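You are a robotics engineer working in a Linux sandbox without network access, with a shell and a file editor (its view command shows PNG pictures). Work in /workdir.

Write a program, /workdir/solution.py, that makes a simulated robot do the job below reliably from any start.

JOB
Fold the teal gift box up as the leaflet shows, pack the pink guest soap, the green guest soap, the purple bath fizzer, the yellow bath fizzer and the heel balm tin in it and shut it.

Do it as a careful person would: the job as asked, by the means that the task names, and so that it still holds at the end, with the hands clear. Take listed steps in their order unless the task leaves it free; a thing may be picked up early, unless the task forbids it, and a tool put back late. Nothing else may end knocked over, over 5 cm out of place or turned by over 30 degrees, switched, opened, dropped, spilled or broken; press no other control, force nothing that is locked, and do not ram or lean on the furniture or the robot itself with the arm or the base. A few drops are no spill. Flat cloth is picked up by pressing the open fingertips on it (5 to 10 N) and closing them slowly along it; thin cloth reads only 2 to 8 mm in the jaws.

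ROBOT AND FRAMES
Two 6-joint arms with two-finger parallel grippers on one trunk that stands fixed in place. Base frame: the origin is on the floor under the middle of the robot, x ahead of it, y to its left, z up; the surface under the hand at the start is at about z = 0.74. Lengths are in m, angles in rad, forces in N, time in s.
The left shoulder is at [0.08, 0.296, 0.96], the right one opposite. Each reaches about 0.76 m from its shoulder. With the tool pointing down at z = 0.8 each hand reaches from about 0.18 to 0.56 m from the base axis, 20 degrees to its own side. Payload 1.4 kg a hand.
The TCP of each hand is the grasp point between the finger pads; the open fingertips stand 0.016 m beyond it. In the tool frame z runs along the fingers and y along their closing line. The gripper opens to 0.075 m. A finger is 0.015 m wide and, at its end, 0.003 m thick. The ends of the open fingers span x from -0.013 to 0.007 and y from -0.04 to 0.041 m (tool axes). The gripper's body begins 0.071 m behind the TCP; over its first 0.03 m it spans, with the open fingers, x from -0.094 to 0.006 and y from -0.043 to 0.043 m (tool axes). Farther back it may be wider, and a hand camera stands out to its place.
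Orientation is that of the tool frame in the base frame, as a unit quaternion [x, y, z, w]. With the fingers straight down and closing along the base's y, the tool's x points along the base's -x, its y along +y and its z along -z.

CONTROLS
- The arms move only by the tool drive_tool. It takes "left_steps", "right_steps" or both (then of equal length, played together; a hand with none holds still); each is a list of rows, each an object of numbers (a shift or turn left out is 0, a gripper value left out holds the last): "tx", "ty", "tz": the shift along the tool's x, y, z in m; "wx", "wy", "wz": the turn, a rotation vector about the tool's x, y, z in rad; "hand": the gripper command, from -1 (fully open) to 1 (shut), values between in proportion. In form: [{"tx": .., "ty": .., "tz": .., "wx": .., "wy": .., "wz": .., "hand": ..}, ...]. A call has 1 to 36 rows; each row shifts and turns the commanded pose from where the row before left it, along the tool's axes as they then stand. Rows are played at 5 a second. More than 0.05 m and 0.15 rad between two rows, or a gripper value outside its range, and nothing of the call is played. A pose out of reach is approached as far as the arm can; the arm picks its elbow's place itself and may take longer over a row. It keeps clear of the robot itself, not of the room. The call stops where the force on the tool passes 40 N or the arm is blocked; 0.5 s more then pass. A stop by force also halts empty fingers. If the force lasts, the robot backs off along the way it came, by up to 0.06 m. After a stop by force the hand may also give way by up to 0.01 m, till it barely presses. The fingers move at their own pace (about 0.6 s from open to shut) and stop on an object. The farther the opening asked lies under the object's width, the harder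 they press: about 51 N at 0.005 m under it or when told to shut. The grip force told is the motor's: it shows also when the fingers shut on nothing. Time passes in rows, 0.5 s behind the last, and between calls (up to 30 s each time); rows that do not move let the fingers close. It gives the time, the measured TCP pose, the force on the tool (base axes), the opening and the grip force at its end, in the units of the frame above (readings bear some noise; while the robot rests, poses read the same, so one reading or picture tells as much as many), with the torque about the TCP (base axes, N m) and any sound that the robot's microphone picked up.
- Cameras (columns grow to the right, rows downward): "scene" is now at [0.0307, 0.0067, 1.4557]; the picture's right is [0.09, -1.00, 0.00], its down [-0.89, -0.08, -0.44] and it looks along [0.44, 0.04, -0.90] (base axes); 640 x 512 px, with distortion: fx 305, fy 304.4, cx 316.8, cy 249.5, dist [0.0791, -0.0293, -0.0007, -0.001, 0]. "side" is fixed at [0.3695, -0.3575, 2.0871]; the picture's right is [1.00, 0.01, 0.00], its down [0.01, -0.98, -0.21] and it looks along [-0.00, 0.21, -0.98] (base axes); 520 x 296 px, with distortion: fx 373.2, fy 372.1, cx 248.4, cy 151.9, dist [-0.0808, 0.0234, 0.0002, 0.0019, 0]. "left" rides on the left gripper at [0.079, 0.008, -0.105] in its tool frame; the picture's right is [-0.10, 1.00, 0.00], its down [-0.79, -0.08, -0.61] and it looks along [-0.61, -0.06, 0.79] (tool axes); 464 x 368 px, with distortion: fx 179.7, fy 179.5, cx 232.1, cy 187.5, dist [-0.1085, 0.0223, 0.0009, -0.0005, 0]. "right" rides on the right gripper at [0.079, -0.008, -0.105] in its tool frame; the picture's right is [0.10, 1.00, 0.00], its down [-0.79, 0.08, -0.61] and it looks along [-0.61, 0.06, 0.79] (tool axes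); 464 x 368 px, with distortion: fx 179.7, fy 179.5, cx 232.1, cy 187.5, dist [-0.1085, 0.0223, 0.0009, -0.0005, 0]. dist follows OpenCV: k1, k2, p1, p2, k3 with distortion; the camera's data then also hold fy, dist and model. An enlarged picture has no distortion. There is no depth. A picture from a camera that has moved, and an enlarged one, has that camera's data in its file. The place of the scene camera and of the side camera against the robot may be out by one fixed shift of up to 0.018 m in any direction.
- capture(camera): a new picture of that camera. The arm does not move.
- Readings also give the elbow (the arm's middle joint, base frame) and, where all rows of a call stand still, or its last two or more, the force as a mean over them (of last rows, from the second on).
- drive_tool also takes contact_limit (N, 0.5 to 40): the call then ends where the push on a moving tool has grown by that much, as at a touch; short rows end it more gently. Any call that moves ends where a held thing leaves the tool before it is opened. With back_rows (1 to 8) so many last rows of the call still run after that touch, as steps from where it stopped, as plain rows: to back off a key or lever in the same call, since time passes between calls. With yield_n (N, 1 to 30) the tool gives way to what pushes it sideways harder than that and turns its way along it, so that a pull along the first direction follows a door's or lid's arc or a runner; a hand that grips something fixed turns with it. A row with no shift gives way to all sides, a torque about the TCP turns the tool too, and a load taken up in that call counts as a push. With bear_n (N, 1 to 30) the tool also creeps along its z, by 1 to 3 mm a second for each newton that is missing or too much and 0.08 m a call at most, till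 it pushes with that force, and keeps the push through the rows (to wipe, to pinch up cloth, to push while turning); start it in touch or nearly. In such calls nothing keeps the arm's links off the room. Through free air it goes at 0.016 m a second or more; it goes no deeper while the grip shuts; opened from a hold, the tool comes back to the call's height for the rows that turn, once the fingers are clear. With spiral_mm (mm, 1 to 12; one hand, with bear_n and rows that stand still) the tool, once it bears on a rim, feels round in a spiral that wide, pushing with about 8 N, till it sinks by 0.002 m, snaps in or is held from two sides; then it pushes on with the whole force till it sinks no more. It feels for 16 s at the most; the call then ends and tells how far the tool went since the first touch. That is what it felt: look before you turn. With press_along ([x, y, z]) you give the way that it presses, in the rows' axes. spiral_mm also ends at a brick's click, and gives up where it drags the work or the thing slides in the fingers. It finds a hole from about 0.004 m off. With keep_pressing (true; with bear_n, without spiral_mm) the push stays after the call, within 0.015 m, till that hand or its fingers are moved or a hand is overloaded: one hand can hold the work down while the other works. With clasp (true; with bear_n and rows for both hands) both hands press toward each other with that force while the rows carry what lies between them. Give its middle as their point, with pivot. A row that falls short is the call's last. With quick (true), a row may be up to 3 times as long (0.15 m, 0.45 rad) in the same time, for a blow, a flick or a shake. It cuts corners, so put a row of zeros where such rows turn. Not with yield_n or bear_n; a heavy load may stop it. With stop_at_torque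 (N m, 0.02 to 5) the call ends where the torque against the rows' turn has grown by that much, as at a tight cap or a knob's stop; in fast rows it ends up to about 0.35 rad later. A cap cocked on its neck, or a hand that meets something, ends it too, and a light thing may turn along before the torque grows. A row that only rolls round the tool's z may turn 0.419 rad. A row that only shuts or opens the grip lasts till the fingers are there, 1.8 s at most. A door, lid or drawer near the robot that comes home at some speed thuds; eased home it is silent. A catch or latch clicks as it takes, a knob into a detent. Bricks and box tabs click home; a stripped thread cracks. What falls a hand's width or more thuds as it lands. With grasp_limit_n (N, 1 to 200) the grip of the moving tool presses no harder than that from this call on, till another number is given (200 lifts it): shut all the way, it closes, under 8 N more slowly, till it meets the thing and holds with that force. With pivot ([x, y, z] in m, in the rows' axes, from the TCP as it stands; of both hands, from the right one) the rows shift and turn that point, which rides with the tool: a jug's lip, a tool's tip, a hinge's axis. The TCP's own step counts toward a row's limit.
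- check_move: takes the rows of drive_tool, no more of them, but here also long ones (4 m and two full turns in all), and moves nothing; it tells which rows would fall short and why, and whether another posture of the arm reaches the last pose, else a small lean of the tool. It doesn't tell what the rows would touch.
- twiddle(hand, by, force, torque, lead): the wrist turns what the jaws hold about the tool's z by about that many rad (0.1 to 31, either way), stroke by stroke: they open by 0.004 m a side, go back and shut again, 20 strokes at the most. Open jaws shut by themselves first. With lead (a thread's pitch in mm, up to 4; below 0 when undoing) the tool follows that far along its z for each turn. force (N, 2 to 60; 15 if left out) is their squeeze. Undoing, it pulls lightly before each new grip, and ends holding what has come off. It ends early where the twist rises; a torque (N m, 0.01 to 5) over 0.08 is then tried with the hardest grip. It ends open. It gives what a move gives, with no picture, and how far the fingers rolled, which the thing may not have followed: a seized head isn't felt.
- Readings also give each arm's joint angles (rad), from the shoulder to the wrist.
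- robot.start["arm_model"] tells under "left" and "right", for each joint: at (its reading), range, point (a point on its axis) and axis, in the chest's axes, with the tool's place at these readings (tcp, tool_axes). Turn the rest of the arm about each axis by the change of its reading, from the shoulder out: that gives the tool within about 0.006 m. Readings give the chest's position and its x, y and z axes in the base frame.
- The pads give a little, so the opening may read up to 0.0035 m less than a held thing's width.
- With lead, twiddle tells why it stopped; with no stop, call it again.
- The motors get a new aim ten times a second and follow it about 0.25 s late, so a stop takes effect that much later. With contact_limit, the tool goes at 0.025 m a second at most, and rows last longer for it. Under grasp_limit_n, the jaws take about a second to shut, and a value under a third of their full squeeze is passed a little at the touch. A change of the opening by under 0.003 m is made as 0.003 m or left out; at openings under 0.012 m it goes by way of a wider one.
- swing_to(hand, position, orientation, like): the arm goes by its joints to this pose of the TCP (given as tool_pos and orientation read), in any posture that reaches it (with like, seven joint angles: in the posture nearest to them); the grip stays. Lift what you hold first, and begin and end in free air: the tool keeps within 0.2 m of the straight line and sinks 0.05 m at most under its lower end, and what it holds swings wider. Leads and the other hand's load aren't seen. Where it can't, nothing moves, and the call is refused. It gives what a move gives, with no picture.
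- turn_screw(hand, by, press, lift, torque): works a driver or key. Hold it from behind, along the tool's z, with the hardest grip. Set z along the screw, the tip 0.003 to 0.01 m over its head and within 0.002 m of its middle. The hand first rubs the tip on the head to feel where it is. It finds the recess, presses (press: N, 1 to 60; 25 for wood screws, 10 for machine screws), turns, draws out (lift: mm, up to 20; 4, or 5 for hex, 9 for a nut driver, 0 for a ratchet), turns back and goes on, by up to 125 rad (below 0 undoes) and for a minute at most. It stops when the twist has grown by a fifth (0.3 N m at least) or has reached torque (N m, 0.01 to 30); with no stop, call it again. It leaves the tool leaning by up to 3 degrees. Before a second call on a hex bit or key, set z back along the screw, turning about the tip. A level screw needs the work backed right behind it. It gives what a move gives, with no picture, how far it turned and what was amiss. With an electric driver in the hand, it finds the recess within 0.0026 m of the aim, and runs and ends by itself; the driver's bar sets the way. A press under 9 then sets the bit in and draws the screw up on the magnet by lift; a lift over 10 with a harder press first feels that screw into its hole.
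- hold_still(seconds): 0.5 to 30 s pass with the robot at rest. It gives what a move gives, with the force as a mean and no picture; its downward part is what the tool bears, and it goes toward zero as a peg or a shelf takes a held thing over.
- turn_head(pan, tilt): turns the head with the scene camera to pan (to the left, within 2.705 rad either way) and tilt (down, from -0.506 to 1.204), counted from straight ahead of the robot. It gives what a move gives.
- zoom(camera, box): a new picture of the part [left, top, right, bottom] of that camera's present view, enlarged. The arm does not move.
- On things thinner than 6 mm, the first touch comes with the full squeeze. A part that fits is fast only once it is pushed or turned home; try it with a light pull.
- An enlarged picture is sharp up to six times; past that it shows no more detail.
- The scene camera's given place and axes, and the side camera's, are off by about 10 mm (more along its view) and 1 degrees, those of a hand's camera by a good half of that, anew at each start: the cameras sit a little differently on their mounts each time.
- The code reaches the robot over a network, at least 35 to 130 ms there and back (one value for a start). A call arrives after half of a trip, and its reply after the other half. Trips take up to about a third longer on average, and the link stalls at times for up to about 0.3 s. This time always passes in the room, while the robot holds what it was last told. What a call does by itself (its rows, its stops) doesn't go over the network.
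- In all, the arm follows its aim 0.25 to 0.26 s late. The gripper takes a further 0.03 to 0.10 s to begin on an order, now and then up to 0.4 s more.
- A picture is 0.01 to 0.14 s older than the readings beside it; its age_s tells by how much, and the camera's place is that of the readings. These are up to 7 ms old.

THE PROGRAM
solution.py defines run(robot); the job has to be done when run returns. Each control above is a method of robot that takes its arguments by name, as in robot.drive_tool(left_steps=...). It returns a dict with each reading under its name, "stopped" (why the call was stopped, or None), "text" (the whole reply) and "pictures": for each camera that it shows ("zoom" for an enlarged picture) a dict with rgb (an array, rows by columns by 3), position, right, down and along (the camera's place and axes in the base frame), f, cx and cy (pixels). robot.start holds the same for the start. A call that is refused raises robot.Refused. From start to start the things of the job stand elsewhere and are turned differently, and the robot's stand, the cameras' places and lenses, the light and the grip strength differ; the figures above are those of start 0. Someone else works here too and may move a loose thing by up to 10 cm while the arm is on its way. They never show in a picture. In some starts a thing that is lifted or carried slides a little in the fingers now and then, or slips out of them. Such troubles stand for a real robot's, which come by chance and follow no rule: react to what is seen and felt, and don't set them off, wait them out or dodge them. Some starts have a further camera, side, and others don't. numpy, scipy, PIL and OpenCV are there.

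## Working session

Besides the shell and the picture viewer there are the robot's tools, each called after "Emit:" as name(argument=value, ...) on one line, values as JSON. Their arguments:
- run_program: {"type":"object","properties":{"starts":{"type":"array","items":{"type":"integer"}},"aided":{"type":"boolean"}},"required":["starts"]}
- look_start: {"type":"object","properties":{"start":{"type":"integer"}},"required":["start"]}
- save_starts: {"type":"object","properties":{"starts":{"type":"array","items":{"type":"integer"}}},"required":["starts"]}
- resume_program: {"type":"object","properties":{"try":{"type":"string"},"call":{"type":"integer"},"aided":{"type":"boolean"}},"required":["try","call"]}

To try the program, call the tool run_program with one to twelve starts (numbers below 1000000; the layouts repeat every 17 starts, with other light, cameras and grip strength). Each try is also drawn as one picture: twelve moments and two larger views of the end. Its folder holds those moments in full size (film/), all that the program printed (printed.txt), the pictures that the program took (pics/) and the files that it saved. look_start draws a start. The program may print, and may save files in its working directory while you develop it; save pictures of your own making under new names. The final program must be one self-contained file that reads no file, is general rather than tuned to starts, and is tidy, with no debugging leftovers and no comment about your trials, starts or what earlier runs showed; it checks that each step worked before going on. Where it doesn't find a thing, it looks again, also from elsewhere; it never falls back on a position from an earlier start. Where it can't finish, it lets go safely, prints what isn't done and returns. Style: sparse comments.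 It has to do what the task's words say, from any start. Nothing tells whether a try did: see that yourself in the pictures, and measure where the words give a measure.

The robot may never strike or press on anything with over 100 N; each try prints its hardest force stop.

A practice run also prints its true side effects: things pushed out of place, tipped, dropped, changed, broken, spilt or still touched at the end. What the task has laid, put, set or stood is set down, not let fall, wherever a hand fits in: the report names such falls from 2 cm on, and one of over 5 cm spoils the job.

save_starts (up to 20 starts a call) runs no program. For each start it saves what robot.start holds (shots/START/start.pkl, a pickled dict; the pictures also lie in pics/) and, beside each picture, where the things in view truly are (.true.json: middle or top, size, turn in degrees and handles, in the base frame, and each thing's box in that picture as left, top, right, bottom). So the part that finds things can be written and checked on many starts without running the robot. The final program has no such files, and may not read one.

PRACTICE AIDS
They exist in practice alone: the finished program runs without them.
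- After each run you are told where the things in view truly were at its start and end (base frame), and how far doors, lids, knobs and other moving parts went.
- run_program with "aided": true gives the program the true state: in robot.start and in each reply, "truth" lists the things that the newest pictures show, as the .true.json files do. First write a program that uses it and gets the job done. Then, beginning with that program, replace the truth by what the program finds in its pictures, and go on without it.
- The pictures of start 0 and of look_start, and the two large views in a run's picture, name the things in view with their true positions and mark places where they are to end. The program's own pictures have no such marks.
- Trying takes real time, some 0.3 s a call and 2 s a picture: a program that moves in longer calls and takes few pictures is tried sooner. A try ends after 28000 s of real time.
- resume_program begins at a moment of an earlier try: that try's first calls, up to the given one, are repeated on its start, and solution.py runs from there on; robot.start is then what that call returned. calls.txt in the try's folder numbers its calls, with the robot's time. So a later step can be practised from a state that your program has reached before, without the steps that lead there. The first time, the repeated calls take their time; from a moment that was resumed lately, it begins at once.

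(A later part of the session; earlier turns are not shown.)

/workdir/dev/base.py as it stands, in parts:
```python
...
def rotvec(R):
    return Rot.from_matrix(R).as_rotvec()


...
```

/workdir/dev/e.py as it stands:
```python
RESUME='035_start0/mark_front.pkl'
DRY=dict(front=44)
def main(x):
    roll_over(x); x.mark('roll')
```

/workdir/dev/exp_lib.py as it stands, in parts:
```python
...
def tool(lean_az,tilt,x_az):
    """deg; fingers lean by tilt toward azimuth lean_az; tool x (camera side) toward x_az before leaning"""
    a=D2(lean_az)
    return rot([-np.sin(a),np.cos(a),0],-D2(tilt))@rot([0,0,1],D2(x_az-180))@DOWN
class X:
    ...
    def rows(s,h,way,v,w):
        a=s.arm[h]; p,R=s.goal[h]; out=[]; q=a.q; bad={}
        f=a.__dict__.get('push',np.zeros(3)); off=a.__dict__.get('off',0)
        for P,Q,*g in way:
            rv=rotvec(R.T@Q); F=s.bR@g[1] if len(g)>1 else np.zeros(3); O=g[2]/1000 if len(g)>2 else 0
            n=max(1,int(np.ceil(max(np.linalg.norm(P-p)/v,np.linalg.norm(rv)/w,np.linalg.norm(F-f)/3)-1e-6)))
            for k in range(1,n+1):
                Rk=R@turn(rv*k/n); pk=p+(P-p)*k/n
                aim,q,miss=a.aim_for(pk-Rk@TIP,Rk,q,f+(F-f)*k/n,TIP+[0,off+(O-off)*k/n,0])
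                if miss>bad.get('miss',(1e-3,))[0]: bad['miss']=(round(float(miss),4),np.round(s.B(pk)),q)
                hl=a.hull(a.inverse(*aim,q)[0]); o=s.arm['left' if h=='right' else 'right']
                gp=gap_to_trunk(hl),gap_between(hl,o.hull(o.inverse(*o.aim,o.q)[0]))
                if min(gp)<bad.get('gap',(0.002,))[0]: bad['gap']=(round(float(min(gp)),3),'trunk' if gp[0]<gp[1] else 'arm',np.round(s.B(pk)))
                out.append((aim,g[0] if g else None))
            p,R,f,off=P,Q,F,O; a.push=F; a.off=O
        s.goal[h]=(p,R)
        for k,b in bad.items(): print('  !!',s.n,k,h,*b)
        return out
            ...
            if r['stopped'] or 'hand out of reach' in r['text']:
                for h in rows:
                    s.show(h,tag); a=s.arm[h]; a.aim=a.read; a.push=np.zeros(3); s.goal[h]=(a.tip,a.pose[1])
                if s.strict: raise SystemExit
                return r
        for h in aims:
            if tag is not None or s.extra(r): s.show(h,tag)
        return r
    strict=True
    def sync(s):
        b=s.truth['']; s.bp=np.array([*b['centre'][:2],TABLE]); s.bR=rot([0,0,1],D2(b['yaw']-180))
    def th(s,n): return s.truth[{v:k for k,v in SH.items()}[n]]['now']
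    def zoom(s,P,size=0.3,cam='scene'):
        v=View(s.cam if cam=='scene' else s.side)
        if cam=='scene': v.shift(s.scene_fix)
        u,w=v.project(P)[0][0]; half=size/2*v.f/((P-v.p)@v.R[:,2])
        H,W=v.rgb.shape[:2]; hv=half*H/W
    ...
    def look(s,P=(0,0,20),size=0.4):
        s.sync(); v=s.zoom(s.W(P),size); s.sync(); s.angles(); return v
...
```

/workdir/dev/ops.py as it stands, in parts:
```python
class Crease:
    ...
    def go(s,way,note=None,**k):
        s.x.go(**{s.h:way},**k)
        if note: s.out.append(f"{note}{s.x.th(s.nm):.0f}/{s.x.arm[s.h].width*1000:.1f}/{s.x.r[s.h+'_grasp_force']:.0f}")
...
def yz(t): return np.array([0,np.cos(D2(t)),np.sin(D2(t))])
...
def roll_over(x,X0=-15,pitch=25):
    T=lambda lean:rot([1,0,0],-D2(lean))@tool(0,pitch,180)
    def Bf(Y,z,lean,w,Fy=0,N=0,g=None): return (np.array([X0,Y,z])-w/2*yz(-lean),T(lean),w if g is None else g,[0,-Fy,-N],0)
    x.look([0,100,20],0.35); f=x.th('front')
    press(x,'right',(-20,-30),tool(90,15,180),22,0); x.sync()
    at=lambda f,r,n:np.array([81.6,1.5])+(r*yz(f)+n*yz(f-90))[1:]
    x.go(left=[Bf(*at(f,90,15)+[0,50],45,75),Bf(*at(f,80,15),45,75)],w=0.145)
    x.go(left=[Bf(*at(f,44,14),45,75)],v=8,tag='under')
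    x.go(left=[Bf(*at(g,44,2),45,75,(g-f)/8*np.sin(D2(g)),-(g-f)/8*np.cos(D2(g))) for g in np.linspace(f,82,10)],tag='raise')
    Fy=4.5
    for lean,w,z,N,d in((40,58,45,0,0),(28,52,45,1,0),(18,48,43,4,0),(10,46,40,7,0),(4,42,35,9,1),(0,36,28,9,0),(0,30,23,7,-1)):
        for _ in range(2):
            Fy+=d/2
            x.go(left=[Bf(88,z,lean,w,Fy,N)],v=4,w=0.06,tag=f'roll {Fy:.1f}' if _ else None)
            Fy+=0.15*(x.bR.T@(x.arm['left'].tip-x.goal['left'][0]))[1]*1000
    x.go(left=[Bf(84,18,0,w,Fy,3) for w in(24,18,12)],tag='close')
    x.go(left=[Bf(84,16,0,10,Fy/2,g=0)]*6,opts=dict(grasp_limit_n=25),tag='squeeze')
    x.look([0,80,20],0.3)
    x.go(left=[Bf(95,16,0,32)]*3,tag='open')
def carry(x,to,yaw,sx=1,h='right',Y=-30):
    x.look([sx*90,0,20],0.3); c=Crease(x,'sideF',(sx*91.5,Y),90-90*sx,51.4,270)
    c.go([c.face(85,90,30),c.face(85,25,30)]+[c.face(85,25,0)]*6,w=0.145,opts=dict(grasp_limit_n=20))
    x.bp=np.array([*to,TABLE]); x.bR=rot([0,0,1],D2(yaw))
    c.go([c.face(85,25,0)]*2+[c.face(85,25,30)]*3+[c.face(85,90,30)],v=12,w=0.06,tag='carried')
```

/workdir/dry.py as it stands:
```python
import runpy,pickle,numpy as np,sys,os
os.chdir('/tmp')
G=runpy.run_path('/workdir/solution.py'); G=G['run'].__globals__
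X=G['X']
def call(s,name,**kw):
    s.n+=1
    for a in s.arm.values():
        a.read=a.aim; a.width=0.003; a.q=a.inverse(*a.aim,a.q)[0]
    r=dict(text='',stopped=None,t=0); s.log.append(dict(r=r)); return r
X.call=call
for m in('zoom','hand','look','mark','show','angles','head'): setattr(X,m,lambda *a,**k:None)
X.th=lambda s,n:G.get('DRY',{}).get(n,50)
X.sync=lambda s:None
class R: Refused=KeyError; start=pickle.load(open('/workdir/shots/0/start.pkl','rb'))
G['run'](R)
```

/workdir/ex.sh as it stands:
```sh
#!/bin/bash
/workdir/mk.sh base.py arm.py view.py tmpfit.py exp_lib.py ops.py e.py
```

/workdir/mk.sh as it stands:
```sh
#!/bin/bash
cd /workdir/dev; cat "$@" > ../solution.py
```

Emit:
resume_program(try="035_start0", call=184, aided=true)

```text
start 0: the program ran to its end; ended at 523 s after 25 calls; force stops 0; side effects: gift box is still touched; gift box front is still touched; gift box inner is still touched; picture: runs/036_start0/film.png
truly, at the start (base frame, m): teal gift box middle [0.372, -0.137, 0.741], turned 171.0 degrees; pink guest soap middle [0.31, 0.22, 0.753], turned -87.0 degrees; teal gift box inside top [0.372, -0.139, 0.743], turned 171.0 degrees; green guest soap middle [0.392, 0.138, 0.753], turned -87.0 degrees; purple bath fizzer middle [0.31, 0.138, 0.753], turned -90.0 degrees; yellow bath fizzer middle [0.392, 0.22, 0.753], turned -90.0 degrees; heel balm tin middle [0.472, 0.18, 0.753], turned -90.0 degrees; teal gift box front wall middle [0.389, -0.031, 0.741], turned to -0.0 degrees (shut 90.0, open 0.0); teal gift box right side middle [0.256, -0.118, 0.741], turned to 0.0 degrees (shut 90.0, open 0.0); teal gift box right front ear middle [0.273, -0.012, 0.741], turned to -0.0 degrees (shut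 90.0, open 0.0); teal gift box wall top middle [0.393, -0.003, 0.741], turned to -0.0 degrees (shut 90.0, open 0.0); teal gift box inner wall middle [0.398, 0.026, 0.741], turned to -0.0 degrees (shut 90.0, open 0.0); teal gift box back wall middle [0.355, -0.243, 0.741], turned to -0.0 degrees (shut 90.0, open 0.0); teal gift box right back ear middle [0.239, -0.224, 0.741], turned to 0.0 degrees (shut 90.0, open 0.0); teal gift box left side middle [0.488, -0.156, 0.741], turned to 0.0 degrees (shut 90.0, open 0.0); teal gift box left front ear middle [0.504, -0.049, 0.741], turned to -0.0 degrees (shut 90.0, open 0.0)
truly, at the end (base frame, m): teal gift box middle [0.405, -0.197, 0.741], turned 178.0 degrees; pink guest soap middle [0.31, 0.22, 0.753], turned -87.0 degrees; teal gift box inside top [0.405, -0.198, 0.743], turned 178.0 degrees; green guest soap middle [0.392, 0.138, 0.753], turned -87.0 degrees; purple bath fizzer middle [0.31, 0.138, 0.753], turned -90.0 degrees; yellow bath fizzer middle [0.392, 0.22, 0.753], turned -90.0 degrees; heel balm tin middle [0.472, 0.18, 0.753], turned -90.0 degrees; teal gift box wall top middle [0.408, -0.116, 0.796], turned to 7.8 degrees (shut 90.0, open 0.0); teal gift box inner wall middle [0.407, -0.138, 0.786], turned to 114.0 degrees (shut 90.0, open 0.0); teal gift box front wall middle [0.408, -0.115, 0.767], turned to 90.5 degrees (shut 90.0, open 0.0); teal gift box right front ear middle [0.342, -0.116, 0.77], turned to 90.5 degrees (shut 90.0, open 0.0); teal gift box right back ear middle [0.335, -0.277, 0.77], turned to 79.3 degrees (shut 90.0, open 0.0); teal gift box back wall middle [0.401, -0.304, 0.742], turned to 0.0 degrees (shut 90.0, open 0.0); teal gift box right side middle [0.31, -0.193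, 0.767], turned to 82.8 degrees (shut 90.0, open 0.0); teal gift box left front ear middle [0.473, -0.121, 0.77], turned to 90.5 degrees (shut 90.0, open 0.0); teal gift box left back ear middle [0.469, -0.284, 0.77], turned to 76.2 degrees (shut 90.0, open 0.0)
truly, parts that move: teal gift box front wall turns from 90 (shut) to 0 (open) degrees: -0 at the start, -0 to 91.6 on the way, 90.5 at the end; teal gift box right side turns from 90 (shut) to 0 (open) degrees: 0 at the start, 0 to 82.8 on the way, 82.8 at the end; teal gift box right front ear turns from 90 (shut) to 0 (open) degrees: -0 at the start, -0 to 97.5 on the way, 90.5 at the end; teal gift box wall top turns from 90 (shut) to 0 (open) degrees: -0 at the start, -0 to 7.8 on the way, 7.8 at the end; teal gift box inner wall turns from 90 (shut) to 0 (open) degrees: -0 at the start, -0 to 115.4 on the way, 114 at the end; teal gift box back wall turns from 90 (shut) to 0 (open) degrees: -0 at the start, -0 to -0 on the way, 0 at the end; teal gift box right back ear turns from 90 (shut) to 0 (open) degrees: 0 at the start, 0 to 79.4 on the way, 79.3 at the end; teal gift box left side turns from 90 (shut) to 0 (open) degrees: 0 at the start, 0 to 79.8 on the way, 77.1 at the end
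       [405 -200 -2 t0] 
#189 under l -16,98,50 e=-1,2,2 F=-1,1,2 w=75.0/0 [405 -197 -2 t0]  
#190 raise l -17,65,69 e=-2,1,-2 F=-3,6,-1 w=75.0/0 [405 -197 -2 t0] front=80 earFF=87 earFN=86 
#192 roll 4.3 l -18,64,66 e=-3,-1,3 F=-0,2,0 w=58.2/1 [405 -197 -2 t0] front=88 earFF=89 earFN=91 
#194 roll 3.4 l -18,61,63 e=-3,-4,6 F=-0,3,2 w=52.2/0 [405 -197 -2 t0] front=91 inner=75 earFF=94 earFN=96 
#196 roll 2.3 l -18,62,60 e=-3,-3,9 F=-2,3,4 w=48.1/0 [405 -197 -2 t0] inner=81 top=4 
#198 roll 1.4 l -18,62,58 e=-3,-3,14 F=-3,5,10 w=45.3/1 [405 -197 -2 t0] inner=87 sideN=78 
#200 roll 1.1 l -19,62,57 e=-4,-5,21 F=-2,2,16 w=43.2/4 [405 -197 -2 t0] inner=91 
#202 roll -0.4 l -16,67,55 e=-1,-3,27 F=-6,4,16 w=37.7/7 [405 -197 -2 t0] inner=97 sideN=80 
#204 roll -2.3 l -16,71,54 e=-1,-2,31 F=-6,4,17 w=30.8/6 [405 -197 -2 t0] inner=101 
#205 close l -15,78,55 e=-0,0,37 F=-7,6,14 w=16.6/24 [405 -197 -2 t0] inner=113 earFF=90 earFN=90 sideN=82 
#206 squeeze l -15,78,55 e=-0,-1,39 F=-4,3,13 w=15.2/22 [405 -197 -2 t0] inner=115 
       [405 -197 -2 t0] 
#208 open l -13,71,46 e=2,-8,30 F=-2,1,8 w=32.2/0 [405 -197 -2 t0] inner=114 top=8 
MARK roll call 209 t 523.0
```

```bash
cd /workdir
python - <<'E'
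s=open('/workdir/dev/ops.py').read()
a=s.index('    Fy=4.5'); b=s.index('def carry(')
s=s[:a]+'''    x.go(left=[Bf(88,45,40,60,4),Bf(88,45,25,54,3)],v=4,w=0.06,tag='set')
    def Af(Y,z,lean,w,F,g=None): return (np.array([X0,Y,z])+w/2*yz(-lean),T(lean),w if g is None else g,F,-w/2)
    for be,lean,w,N,Fy in((5,12,54,3,-2),(20,4,52,5,-1.5),(35,0,48,7,0),(48,0,42,8,1.5),(58,0,36,8,2)):
        x.go(left=[Af(*(np.array([81.6,60])+44*yz(180+be)[1:]),lean,w,[0,Fy,-N])],v=3,w=0.06,tag='roll')
    x.go(left=[Bf(86,18,0,w,0,4) for w in(30,24,18,12)],tag='close')
    x.go(left=[Bf(84,16,0,10,0,2,g=0)]*6,opts=dict(grasp_limit_n=25),tag='squeeze')
    x.look([0,80,20],0.3)
    x.go(left=[Bf(95,16,0,32)]*3,tag='open')
'''+s[b:]
s=s.replace("(-20,-30),tool(90,15,180)","(-20,-35),tool(90,17,180)")
open('/workdir/dev/ops.py','w').write(s)
E
./ex.sh; python dry.py | grep '!!'
```

```text
(no output)
```

Emit:
resume_program(try="035_start0", call=184, aided=true)

```text
start 0: the program ran to its end; ended at 518 s after 17 calls; force stops 0; side effects: gift box is still touched; gift box roll is still touched; gift box inner is still touched; picture: runs/037_start0/film.png
truly, at the start (base frame, m): teal gift box middle [0.372, -0.137, 0.741], turned 171.0 degrees; pink guest soap middle [0.31, 0.22, 0.753], turned -87.0 degrees; teal gift box inside top [0.372, -0.139, 0.743], turned 171.0 degrees; green guest soap middle [0.392, 0.138, 0.753], turned -87.0 degrees; purple bath fizzer middle [0.31, 0.138, 0.753], turned -90.0 degrees; yellow bath fizzer middle [0.392, 0.22, 0.753], turned -90.0 degrees; heel balm tin middle [0.472, 0.18, 0.753], turned -90.0 degrees; teal gift box front wall middle [0.389, -0.031, 0.741], turned to -0.0 degrees (shut 90.0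, open 0.0); teal gift box right side middle [0.256, -0.118, 0.741], turned to 0.0 degrees (shut 90.0, open 0.0); teal gift box right front ear middle [0.273, -0.012, 0.741], turned to -0.0 degrees (shut 90.0, open 0.0); teal gift box wall top middle [0.393, -0.003, 0.741], turned to -0.0 degrees (shut 90.0, open 0.0); teal gift box inner wall middle [0.398, 0.026, 0.741], turned to -0.0 degrees (shut 90.0, open 0.0); teal gift box back wall middle [0.355, -0.243, 0.741], turned to -0.0 degrees (shut 90.0, open 0.0); teal gift box right back ear middle [0.239, -0.224, 0.741], turned to 0.0 degrees (shut 90.0, open 0.0); teal gift box left side middle [0.488, -0.156, 0.741], turned to 0.0 degrees (shut 90.0, open 0.0); teal gift box left front ear middle [0.504, -0.049, 0.741], turned to -0.0 degrees (shut 90.0, open 0.0)
truly, at the end (base frame, m): teal gift box middle [0.405, -0.197, 0.741], turned 178.0 degrees; pink guest soap middle [0.31, 0.22, 0.753], turned -87.0 degrees; teal gift box inside top [0.404, -0.198, 0.743], turned 178.0 degrees; green guest soap middle [0.392, 0.138, 0.753], turned -87.0 degrees; purple bath fizzer middle [0.31, 0.138, 0.753], turned -90.0 degrees; yellow bath fizzer middle [0.392, 0.22, 0.753], turned -90.0 degrees; heel balm tin middle [0.472, 0.18, 0.753], turned -90.0 degrees; teal gift box front wall middle [0.408, -0.102, 0.764], turned to 59.7 degrees (shut 90.0, open 0.0); teal gift box wall top middle [0.409, -0.088, 0.789], turned to 1.3 degrees (shut 90.0, open 0.0); teal gift box right front ear middle [0.337, -0.111, 0.774], turned to 80.0 degrees (shut 90.0, open 0.0); teal gift box inner wall middle [0.408, -0.106, 0.807], turned to 82.2 degrees (shut 90.0, open 0.0); teal gift box back wall middle [0.401, -0.304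, 0.741], turned to 0.0 degrees (shut 90.0, open 0.0); teal gift box right back ear middle [0.33, -0.277, 0.773], turned to 79.3 degrees (shut 90.0, open 0.0); teal gift box right side middle [0.306, -0.193, 0.766], turned to 75.0 degrees (shut 90.0, open 0.0); teal gift box left back ear middle [0.472, -0.284, 0.773], turned to 76.2 degrees (shut 90.0, open 0.0); teal gift box left front ear middle [0.477, -0.116, 0.773], turned to 80.2 degrees (shut 90.0, open 0.0)
truly, parts that move: teal gift box front wall turns from 90 (shut) to 0 (open) degrees: -0 at the start, -0 to 91.3 on the way, 59.7 at the end; teal gift box right side turns from 90 (shut) to 0 (open) degrees: 0 at the start, 0 to 76.1 on the way, 75 at the end; teal gift box right front ear turns from 90 (shut) to 0 (open) degrees: -0 at the start, -0 to 96.3 on the way, 80 at the end; teal gift box wall top turns from 90 (shut) to 0 (open) degrees: -0 at the start, -0 to 1.5 on the way, 1.3 at the end; teal gift box inner wall turns from 90 (shut) to 0 (open) degrees: -0 at the start, -0 to 83.8 on the way, 82.2 at the end; teal gift box back wall turns from 90 (shut) to 0 (open) degrees: -0 at the start, -0 to -0 on the way, 0 at the end; teal gift box right back ear turns from 90 (shut) to 0 (open) degrees: 0 at the start, 0 to 79.4 on the way, 79.3 at the end; teal gift box left side turns from 90 (shut) to 0 (open) degrees: 0 at the start, 0 to 77.1 on the way, 77.1 at the end
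       [405 -200 -2 t0] 
#189 under l -15,99,50 e=-0,2,1 F=-1,1,2 w=75.0/0 [405 -197 -2 t0]  
#190 raise l -18,64,70 e=-3,1,-2 F=0,4,-1 w=75.0/0 [405 -197 -2 t0] front=80 earFF=87 earFN=87 
#191 set l -18,60,64 e=-3,-4,8 F=1,1,0 w=54.3/0 [405 -197 -2 t0] front=91 earFF=94 earFN=96 
#192 roll l -20,70,40 e=-5,6,-10 F=-2,5,1 w=54.5/0 [405 -197 -2 t0] front=72 earFF=84 earFN=84 
#193 roll l -24,78,26 e=-9,11,-18 F=-2,3,0 w=51.3/0 [405 -197 -2 t0] front=69 
#194 roll l -26,89,10 e=-11,20,-25 F=-1,4,2 w=48.5/0 [405 -197 -2 t0] front=62 inner=83 earFF=81 earFN=81 
#195 roll l -24,90,9 e=-9,17,-19 F=1,-3,5 w=41.6/1 [405 -197 -2 t0] front=66 inner=81 
#196 roll l -23,93,8 e=-8,17,-15 F=0,2,5 w=38.6/28 [405 -197 -2 t0]  
#197 close l -25,98,10 e=-10,18,-8 F=3,-0,4 w=37.0/43 [405 -197 -2 t0] front=58 inner=84 
#198 squeeze l -25,97,10 e=-10,18,-6 F=-1,5,2 w=37.3/26 [405 -197 -2 t0]  
       [405 -197 -2 t0] 
#200 open l -24,97,11 e=-9,18,-5 F=1,2,2 w=37.0/25 [405 -197 -2 t0]  
MARK roll call 201 t 517.6
```

```bash
cd /workdir
python - <<'E'
s=open('/workdir/dev/ops.py').read()
a=s.index('    x.go(left=[Bf(88,45,40,60,4)'); b=s.index('def carry(')
s=s[:a]+'''    x.go(left=[Bf(88,42,43,54,4),Bf(88,38,35,48,3.5,1)],v=4,w=0.06,tag='set')
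    for z,lean,w,Fy,N in((25,32,45,3,4),(15,25,38,3,6),(14,12,30,3,6),(14,2,20,3,4)):
        x.go(left=[Bf(88,z,lean,w,Fy,N)],v=3,w=0.06,tag='roll')
    x.go(left=[Bf(84,14,0,10,2,2,g=0)]*6,opts=dict(grasp_limit_n=25),tag='squeeze')
    x.look([0,80,20],0.3)
    x.go(left=[Bf(95,16,0,32)]*3,tag='open')
'''+s[b:]
open('/workdir/dev/ops.py','w').write(s)
s=open('/workdir/dev/exp_lib.py').read()
s=s.replace("out.append((aim,g[0] if g else None))","out.append((aim,g[0] if g and (not s.smooth or g[0] is None) else G+(g[0]-G)*k/n if g else None))").replace("            rv=rotvec(R.T@Q); F=","            G=a.__dict__.get('grip',75); a.grip=g[0] if g and g[0] is not None else G\n            rv=rotvec(R.T@Q); F=").replace("    strict=True","    strict=True; smooth=False")
open('/workdir/dev/exp_lib.py','w').write(s)
E
sed -i 's/    roll_over(x); x.mark/    x.smooth=True; roll_over(x); x.smooth=False; x.mark/' dev/e.py
./ex.sh; python dry.py | grep '!!'
```

```text
(no output)
```

Emit:
resume_program(try="035_start0", call=184, aided=true)

```text
start 0: the program ran to its end; ended at 517 s after 15 calls; force stops 0; side effects: gift box is still touched; gift box front is still touched; gift box inner is still touched; picture: runs/038_start0/film.png
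truly, at the start (base frame, m): teal gift box middle [0.372, -0.137, 0.741], turned 171.0 degrees; pink guest soap middle [0.31, 0.22, 0.753], turned -87.0 degrees; teal gift box inside top [0.372, -0.139, 0.743], turned 171.0 degrees; green guest soap middle [0.392, 0.138, 0.753], turned -87.0 degrees; purple bath fizzer middle [0.31, 0.138, 0.753], turned -90.0 degrees; yellow bath fizzer middle [0.392, 0.22, 0.753], turned -90.0 degrees; heel balm tin middle [0.472, 0.18, 0.753], turned -90.0 degrees; teal gift box front wall middle [0.389, -0.031, 0.741], turned to -0.0 degrees (shut 90.0, open 0.0); teal gift box right side middle [0.256, -0.118, 0.741], turned to 0.0 degrees (shut 90.0, open 0.0); teal gift box right front ear middle [0.273, -0.012, 0.741], turned to -0.0 degrees (shut 90.0, open 0.0); teal gift box wall top middle [0.393, -0.003, 0.741], turned to -0.0 degrees (shut 90.0, open 0.0); teal gift box inner wall middle [0.398, 0.026, 0.741], turned to -0.0 degrees (shut 90.0, open 0.0); teal gift box back wall middle [0.355, -0.243, 0.741], turned to -0.0 degrees (shut 90.0, open 0.0); teal gift box right back ear middle [0.239, -0.224, 0.741], turned to 0.0 degrees (shut 90.0, open 0.0); teal gift box left side middle [0.488, -0.156, 0.741], turned to 0.0 degrees (shut 90.0, open 0.0); teal gift box left front ear middle [0.504, -0.049, 0.741], turned to -0.0 degrees (shut 90.0, open 0.0)
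truly, at the end (base frame, m): teal gift box middle [0.405, -0.197, 0.741], turned 178.0 degrees; pink guest soap middle [0.31, 0.22, 0.753], turned -87.0 degrees; teal gift box inside top [0.405, -0.199, 0.743], turned 178.0 degrees; green guest soap middle [0.392, 0.138, 0.753], turned -87.0 degrees; purple bath fizzer middle [0.31, 0.138, 0.753], turned -90.0 degrees; yellow bath fizzer middle [0.392, 0.22, 0.753], turned -90.0 degrees; heel balm tin middle [0.472, 0.18, 0.753], turned -90.0 degrees; teal gift box wall top middle [0.408, -0.116, 0.796], turned to 6.4 degrees (shut 90.0, open 0.0); teal gift box inner wall middle [0.407, -0.138, 0.786], turned to 115.2 degrees (shut 90.0, open 0.0); teal gift box front wall middle [0.408, -0.115, 0.767], turned to 90.0 degrees (shut 90.0, open 0.0); teal gift box right front ear middle [0.342, -0.116, 0.77], turned to 89.7 degrees (shut 90.0, open 0.0); teal gift box right back ear middle [0.335, -0.278, 0.77], turned to 79.3 degrees (shut 90.0, open 0.0); teal gift box back wall middle [0.401, -0.304, 0.741], turned to 0.0 degrees (shut 90.0, open 0.0); teal gift box right side middle [0.31, -0.193, 0.767], turned to 82.9 degrees (shut 90.0, open 0.0); teal gift box left back ear middle [0.469, -0.285, 0.77], turned to 76.2 degrees (shut 90.0, open 0.0); teal gift box left side middle [0.499, -0.201, 0.767], turned to 82.9 degrees (shut 90.0, open 0.0)
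truly, parts that move: teal gift box front wall turns from 90 (shut) to 0 (open) degrees: -0 at the start, -0 to 91.4 on the way, 90 at the end; teal gift box right side turns from 90 (shut) to 0 (open) degrees: 0 at the start, 0 to 82.9 on the way, 82.9 at the end; teal gift box right front ear turns from 90 (shut) to 0 (open) degrees: -0 at the start, -0 to 96.6 on the way, 89.7 at the end; teal gift box wall top turns from 90 (shut) to 0 (open) degrees: -0 at the start, -1 to 6.4 on the way, 6.4 at the end; teal gift box inner wall turns from 90 (shut) to 0 (open) degrees: -0 at the start, -0 to 115.7 on the way, 115.2 at the end; teal gift box back wall turns from 90 (shut) to 0 (open) degrees: -0 at the start, -0 to -0 on the way, 0 at the end; teal gift box right back ear turns from 90 (shut) to 0 (open) degrees: 0 at the start, 0 to 79.4 on the way, 79.3 at the end; teal gift box left side turns from 90 (shut) to 0 (open) degrees: 0 at the start, 0 to 82.9 on the way, 82.9 at the end
       [405 -200 -2 t0] 
#189 under l -17,97,49 e=-2,1,1 F=-2,2,3 w=75.0/0 [405 -197 -2 t0]  
#190 raise l -18,63,69 e=-3,0,-2 F=-2,6,-1 w=75.0/0 [405 -197 -2 t0] front=81 earFF=87 earFN=87 
#191 set l -18,65,60 e=-3,-4,8 F=-2,6,2 w=47.8/3 [405 -197 -2 t0] front=91 earFF=94 earFN=96 
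#192 roll l -18,65,56 e=-3,-4,19 F=-5,10,10 w=45.8/5 [405 -197 -2 t0] inner=80 
#193 roll l -18,65,52 e=-3,-6,29 F=-4,11,19 w=42.1/21 [405 -197 -2 t0] inner=88 
#194 roll l -18,66,54 e=-3,-7,37 F=-3,6,20 w=34.7/21 [405 -197 -2 t0] inner=98 sideN=80 top=-1 
#195 roll l -18,71,52 e=-3,-7,38 F=-8,11,15 w=24.2/10 [405 -197 -2 t0] inner=114 earFF=90 earFN=90 sideN=82 
#196 squeeze l -18,73,52 e=-3,-6,38 F=-5,7,13 w=21.2/21 [405 -197 -2 t0] inner=116 top=4 
       [405 -197 -2 t0] 
#198 open l -12,71,47 e=3,-8,31 F=-1,1,5 w=32.0/0 [405 -197 -2 t0] top=6 
MARK roll call 199 t 517.0
```

```bash
cd /workdir
python - <<'E'
s=open('/workdir/dev/ops.py').read()
a=s.index('    x.go(left=[Bf(88,42,43,54,4)'); b=s.index('def carry(')
s=s[:a]+'''    x.go(left=[Bf(91,40,43,56,3),Bf(92,37,35,49,2,1)],v=4,w=0.06,tag='set')
    for Y,z,lean,w,Fy,N in((92,36,17,44,1.5,4),(92,35,0,41,1.5,7),(91,24,0,38,1.5,9),(90,20,0,30,2,7),(88,20,0,22,2,4),(86,20,0,14,2,3)):
        x.go(left=[Bf(Y,z,lean,w,Fy,N)],v=3,w=0.06,tag='roll')
    x.go(left=[Bf(85,18,0,10,2,2,g=0)]*6,opts=dict(grasp_limit_n=30),tag='squeeze')
    x.look([0,80,20],0.3)
    x.go(left=[Bf(95,16,0,32)]*3,tag='open')
'''+s[b:]
open('/workdir/dev/ops.py','w').write(s)
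E
./ex.sh; python dry.py | grep '!!'
```

```text
(no output)
```

Emit:
resume_program(try="035_start0", call=184, aided=true)

```text
start 0: the program ran to its end; ended at 521 s after 17 calls; force stops 0; side effects: gift box is still touched; gift box front is still touched; gift box inner is still touched; picture: runs/039_start0/film.png
truly, at the start (base frame, m): teal gift box middle [0.372, -0.137, 0.741], turned 171.0 degrees; pink guest soap middle [0.31, 0.22, 0.753], turned -87.0 degrees; teal gift box inside top [0.372, -0.139, 0.743], turned 171.0 degrees; green guest soap middle [0.392, 0.138, 0.753], turned -87.0 degrees; purple bath fizzer middle [0.31, 0.138, 0.753], turned -90.0 degrees; yellow bath fizzer middle [0.392, 0.22, 0.753], turned -90.0 degrees; heel balm tin middle [0.472, 0.18, 0.753], turned -90.0 degrees; teal gift box front wall middle [0.389, -0.031, 0.741], turned to -0.0 degrees (shut 90.0, open 0.0); teal gift box right side middle [0.256, -0.118, 0.741], turned to 0.0 degrees (shut 90.0, open 0.0); teal gift box right front ear middle [0.273, -0.012, 0.741], turned to -0.0 degrees (shut 90.0, open 0.0); teal gift box wall top middle [0.393, -0.003, 0.741], turned to -0.0 degrees (shut 90.0, open 0.0); teal gift box inner wall middle [0.398, 0.026, 0.741], turned to -0.0 degrees (shut 90.0, open 0.0); teal gift box back wall middle [0.355, -0.243, 0.741], turned to -0.0 degrees (shut 90.0, open 0.0); teal gift box right back ear middle [0.239, -0.224, 0.741], turned to 0.0 degrees (shut 90.0, open 0.0); teal gift box left side middle [0.488, -0.156, 0.741], turned to 0.0 degrees (shut 90.0, open 0.0); teal gift box left front ear middle [0.504, -0.049, 0.741], turned to -0.0 degrees (shut 90.0, open 0.0)
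truly, at the end (base frame, m): teal gift box middle [0.405, -0.197, 0.741], turned 178.0 degrees; pink guest soap middle [0.31, 0.22, 0.753], turned -87.0 degrees; teal gift box inside top [0.405, -0.198, 0.743], turned 178.0 degrees; green guest soap middle [0.392, 0.138, 0.753], turned -87.0 degrees; purple bath fizzer middle [0.31, 0.138, 0.753], turned -90.0 degrees; yellow bath fizzer middle [0.392, 0.22, 0.753], turned -90.0 degrees; heel balm tin middle [0.472, 0.18, 0.753], turned -90.0 degrees; teal gift box wall top middle [0.408, -0.115, 0.796], turned to 6.1 degrees (shut 90.0, open 0.0); teal gift box inner wall middle [0.407, -0.137, 0.786], turned to 115.4 degrees (shut 90.0, open 0.0); teal gift box front wall middle [0.408, -0.115, 0.767], turned to 89.8 degrees (shut 90.0, open 0.0); teal gift box right front ear middle [0.342, -0.116, 0.77], turned to 89.6 degrees (shut 90.0, open 0.0); teal gift box back wall middle [0.401, -0.304, 0.741], turned to 0.0 degrees (shut 90.0, open 0.0); teal gift box right back ear middle [0.335, -0.278, 0.77], turned to 79.3 degrees (shut 90.0, open 0.0); teal gift box left back ear middle [0.469, -0.284, 0.77], turned to 76.2 degrees (shut 90.0, open 0.0); teal gift box right side middle [0.31, -0.193, 0.767], turned to 82.9 degrees (shut 90.0, open 0.0); teal gift box left side middle [0.499, -0.2, 0.767], turned to 82.9 degrees (shut 90.0, open 0.0)
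truly, parts that move: teal gift box front wall turns from 90 (shut) to 0 (open) degrees: -0 at the start, -0 to 91.8 on the way, 89.8 at the end; teal gift box right side turns from 90 (shut) to 0 (open) degrees: 0 at the start, 0 to 83.6 on the way, 82.9 at the end; teal gift box right front ear turns from 90 (shut) to 0 (open) degrees: -0 at the start, -0 to 98.9 on the way, 89.6 at the end; teal gift box wall top turns from 90 (shut) to 0 (open) degrees: -0 at the start, -0 to 6.1 on the way, 6.1 at the end; teal gift box inner wall turns from 90 (shut) to 0 (open) degrees: -0 at the start, -0 to 119 on the way, 115.4 at the end; teal gift box back wall turns from 90 (shut) to 0 (open) degrees: -0 at the start, -0 to -0 on the way, 0 at the end; teal gift box right back ear turns from 90 (shut) to 0 (open) degrees: 0 at the start, 0 to 79.4 on the way, 79.3 at the end; teal gift box left side turns from 90 (shut) to 0 (open) degrees: 0 at the start, 0 to 82.9 on the way, 82.9 at the end
       [405 -200 -2 t0] 
#189 under l -16,97,50 e=-1,1,1 F=-1,1,-0 w=75.0/0 [405 -196 -2 t0]  
#190 raise l -18,63,70 e=-3,-1,-1 F=-0,4,-2 w=75.0/0 [405 -196 -2 t0] front=81 earFF=87 earFN=87 
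#191 set l -17,67,59 e=-2,-5,8 F=-2,2,2 w=48.8/3 [405 -196 -2 t0] front=87 inner=80 earFF=89 earFN=91 
#192 roll l -18,63,58 e=-3,-8,16 F=-2,4,8 w=43.7/3 [405 -196 -2 t0] front=92 inner=84 earFF=96 earFN=98 
#193 roll l -18,62,61 e=-3,-9,26 F=-1,2,13 w=42.8/0 [405 -197 -2 t0] inner=85 sideN=78 top=5 
#194 roll l -17,63,58 e=-2,-9,34 F=-3,5,17 w=39.6/9 [405 -197 -2 t0] inner=89 
#195 roll l -17,67,58 e=-2,-8,38 F=-4,5,16 w=32.2/10 [405 -197 -2 t0] inner=93 sideN=80 
#196 roll l -17,70,58 e=-2,-7,38 F=-4,5,15 w=24.8/17 [405 -197 -2 t0] inner=96 top=3 
#197 roll l -17,72,59 e=-2,-7,39 F=-2,3,15 w=19.3/26 [405 -197 -2 t0] inner=101 earFN=96 sideN=82 
#198 squeeze l -17,77,59 e=-2,-3,41 F=-4,5,14 w=9.4/30 [405 -197 -2 t0] inner=119 earFF=90 earFN=91 sideN=84 
       [405 -197 -2 t0] 
#200 open l -9,71,46 e=6,-8,30 F=-1,1,5 w=32.2/0 [405 -197 -2 t0] front=90 inner=115 top=6 
MARK roll call 201 t 520.9
```

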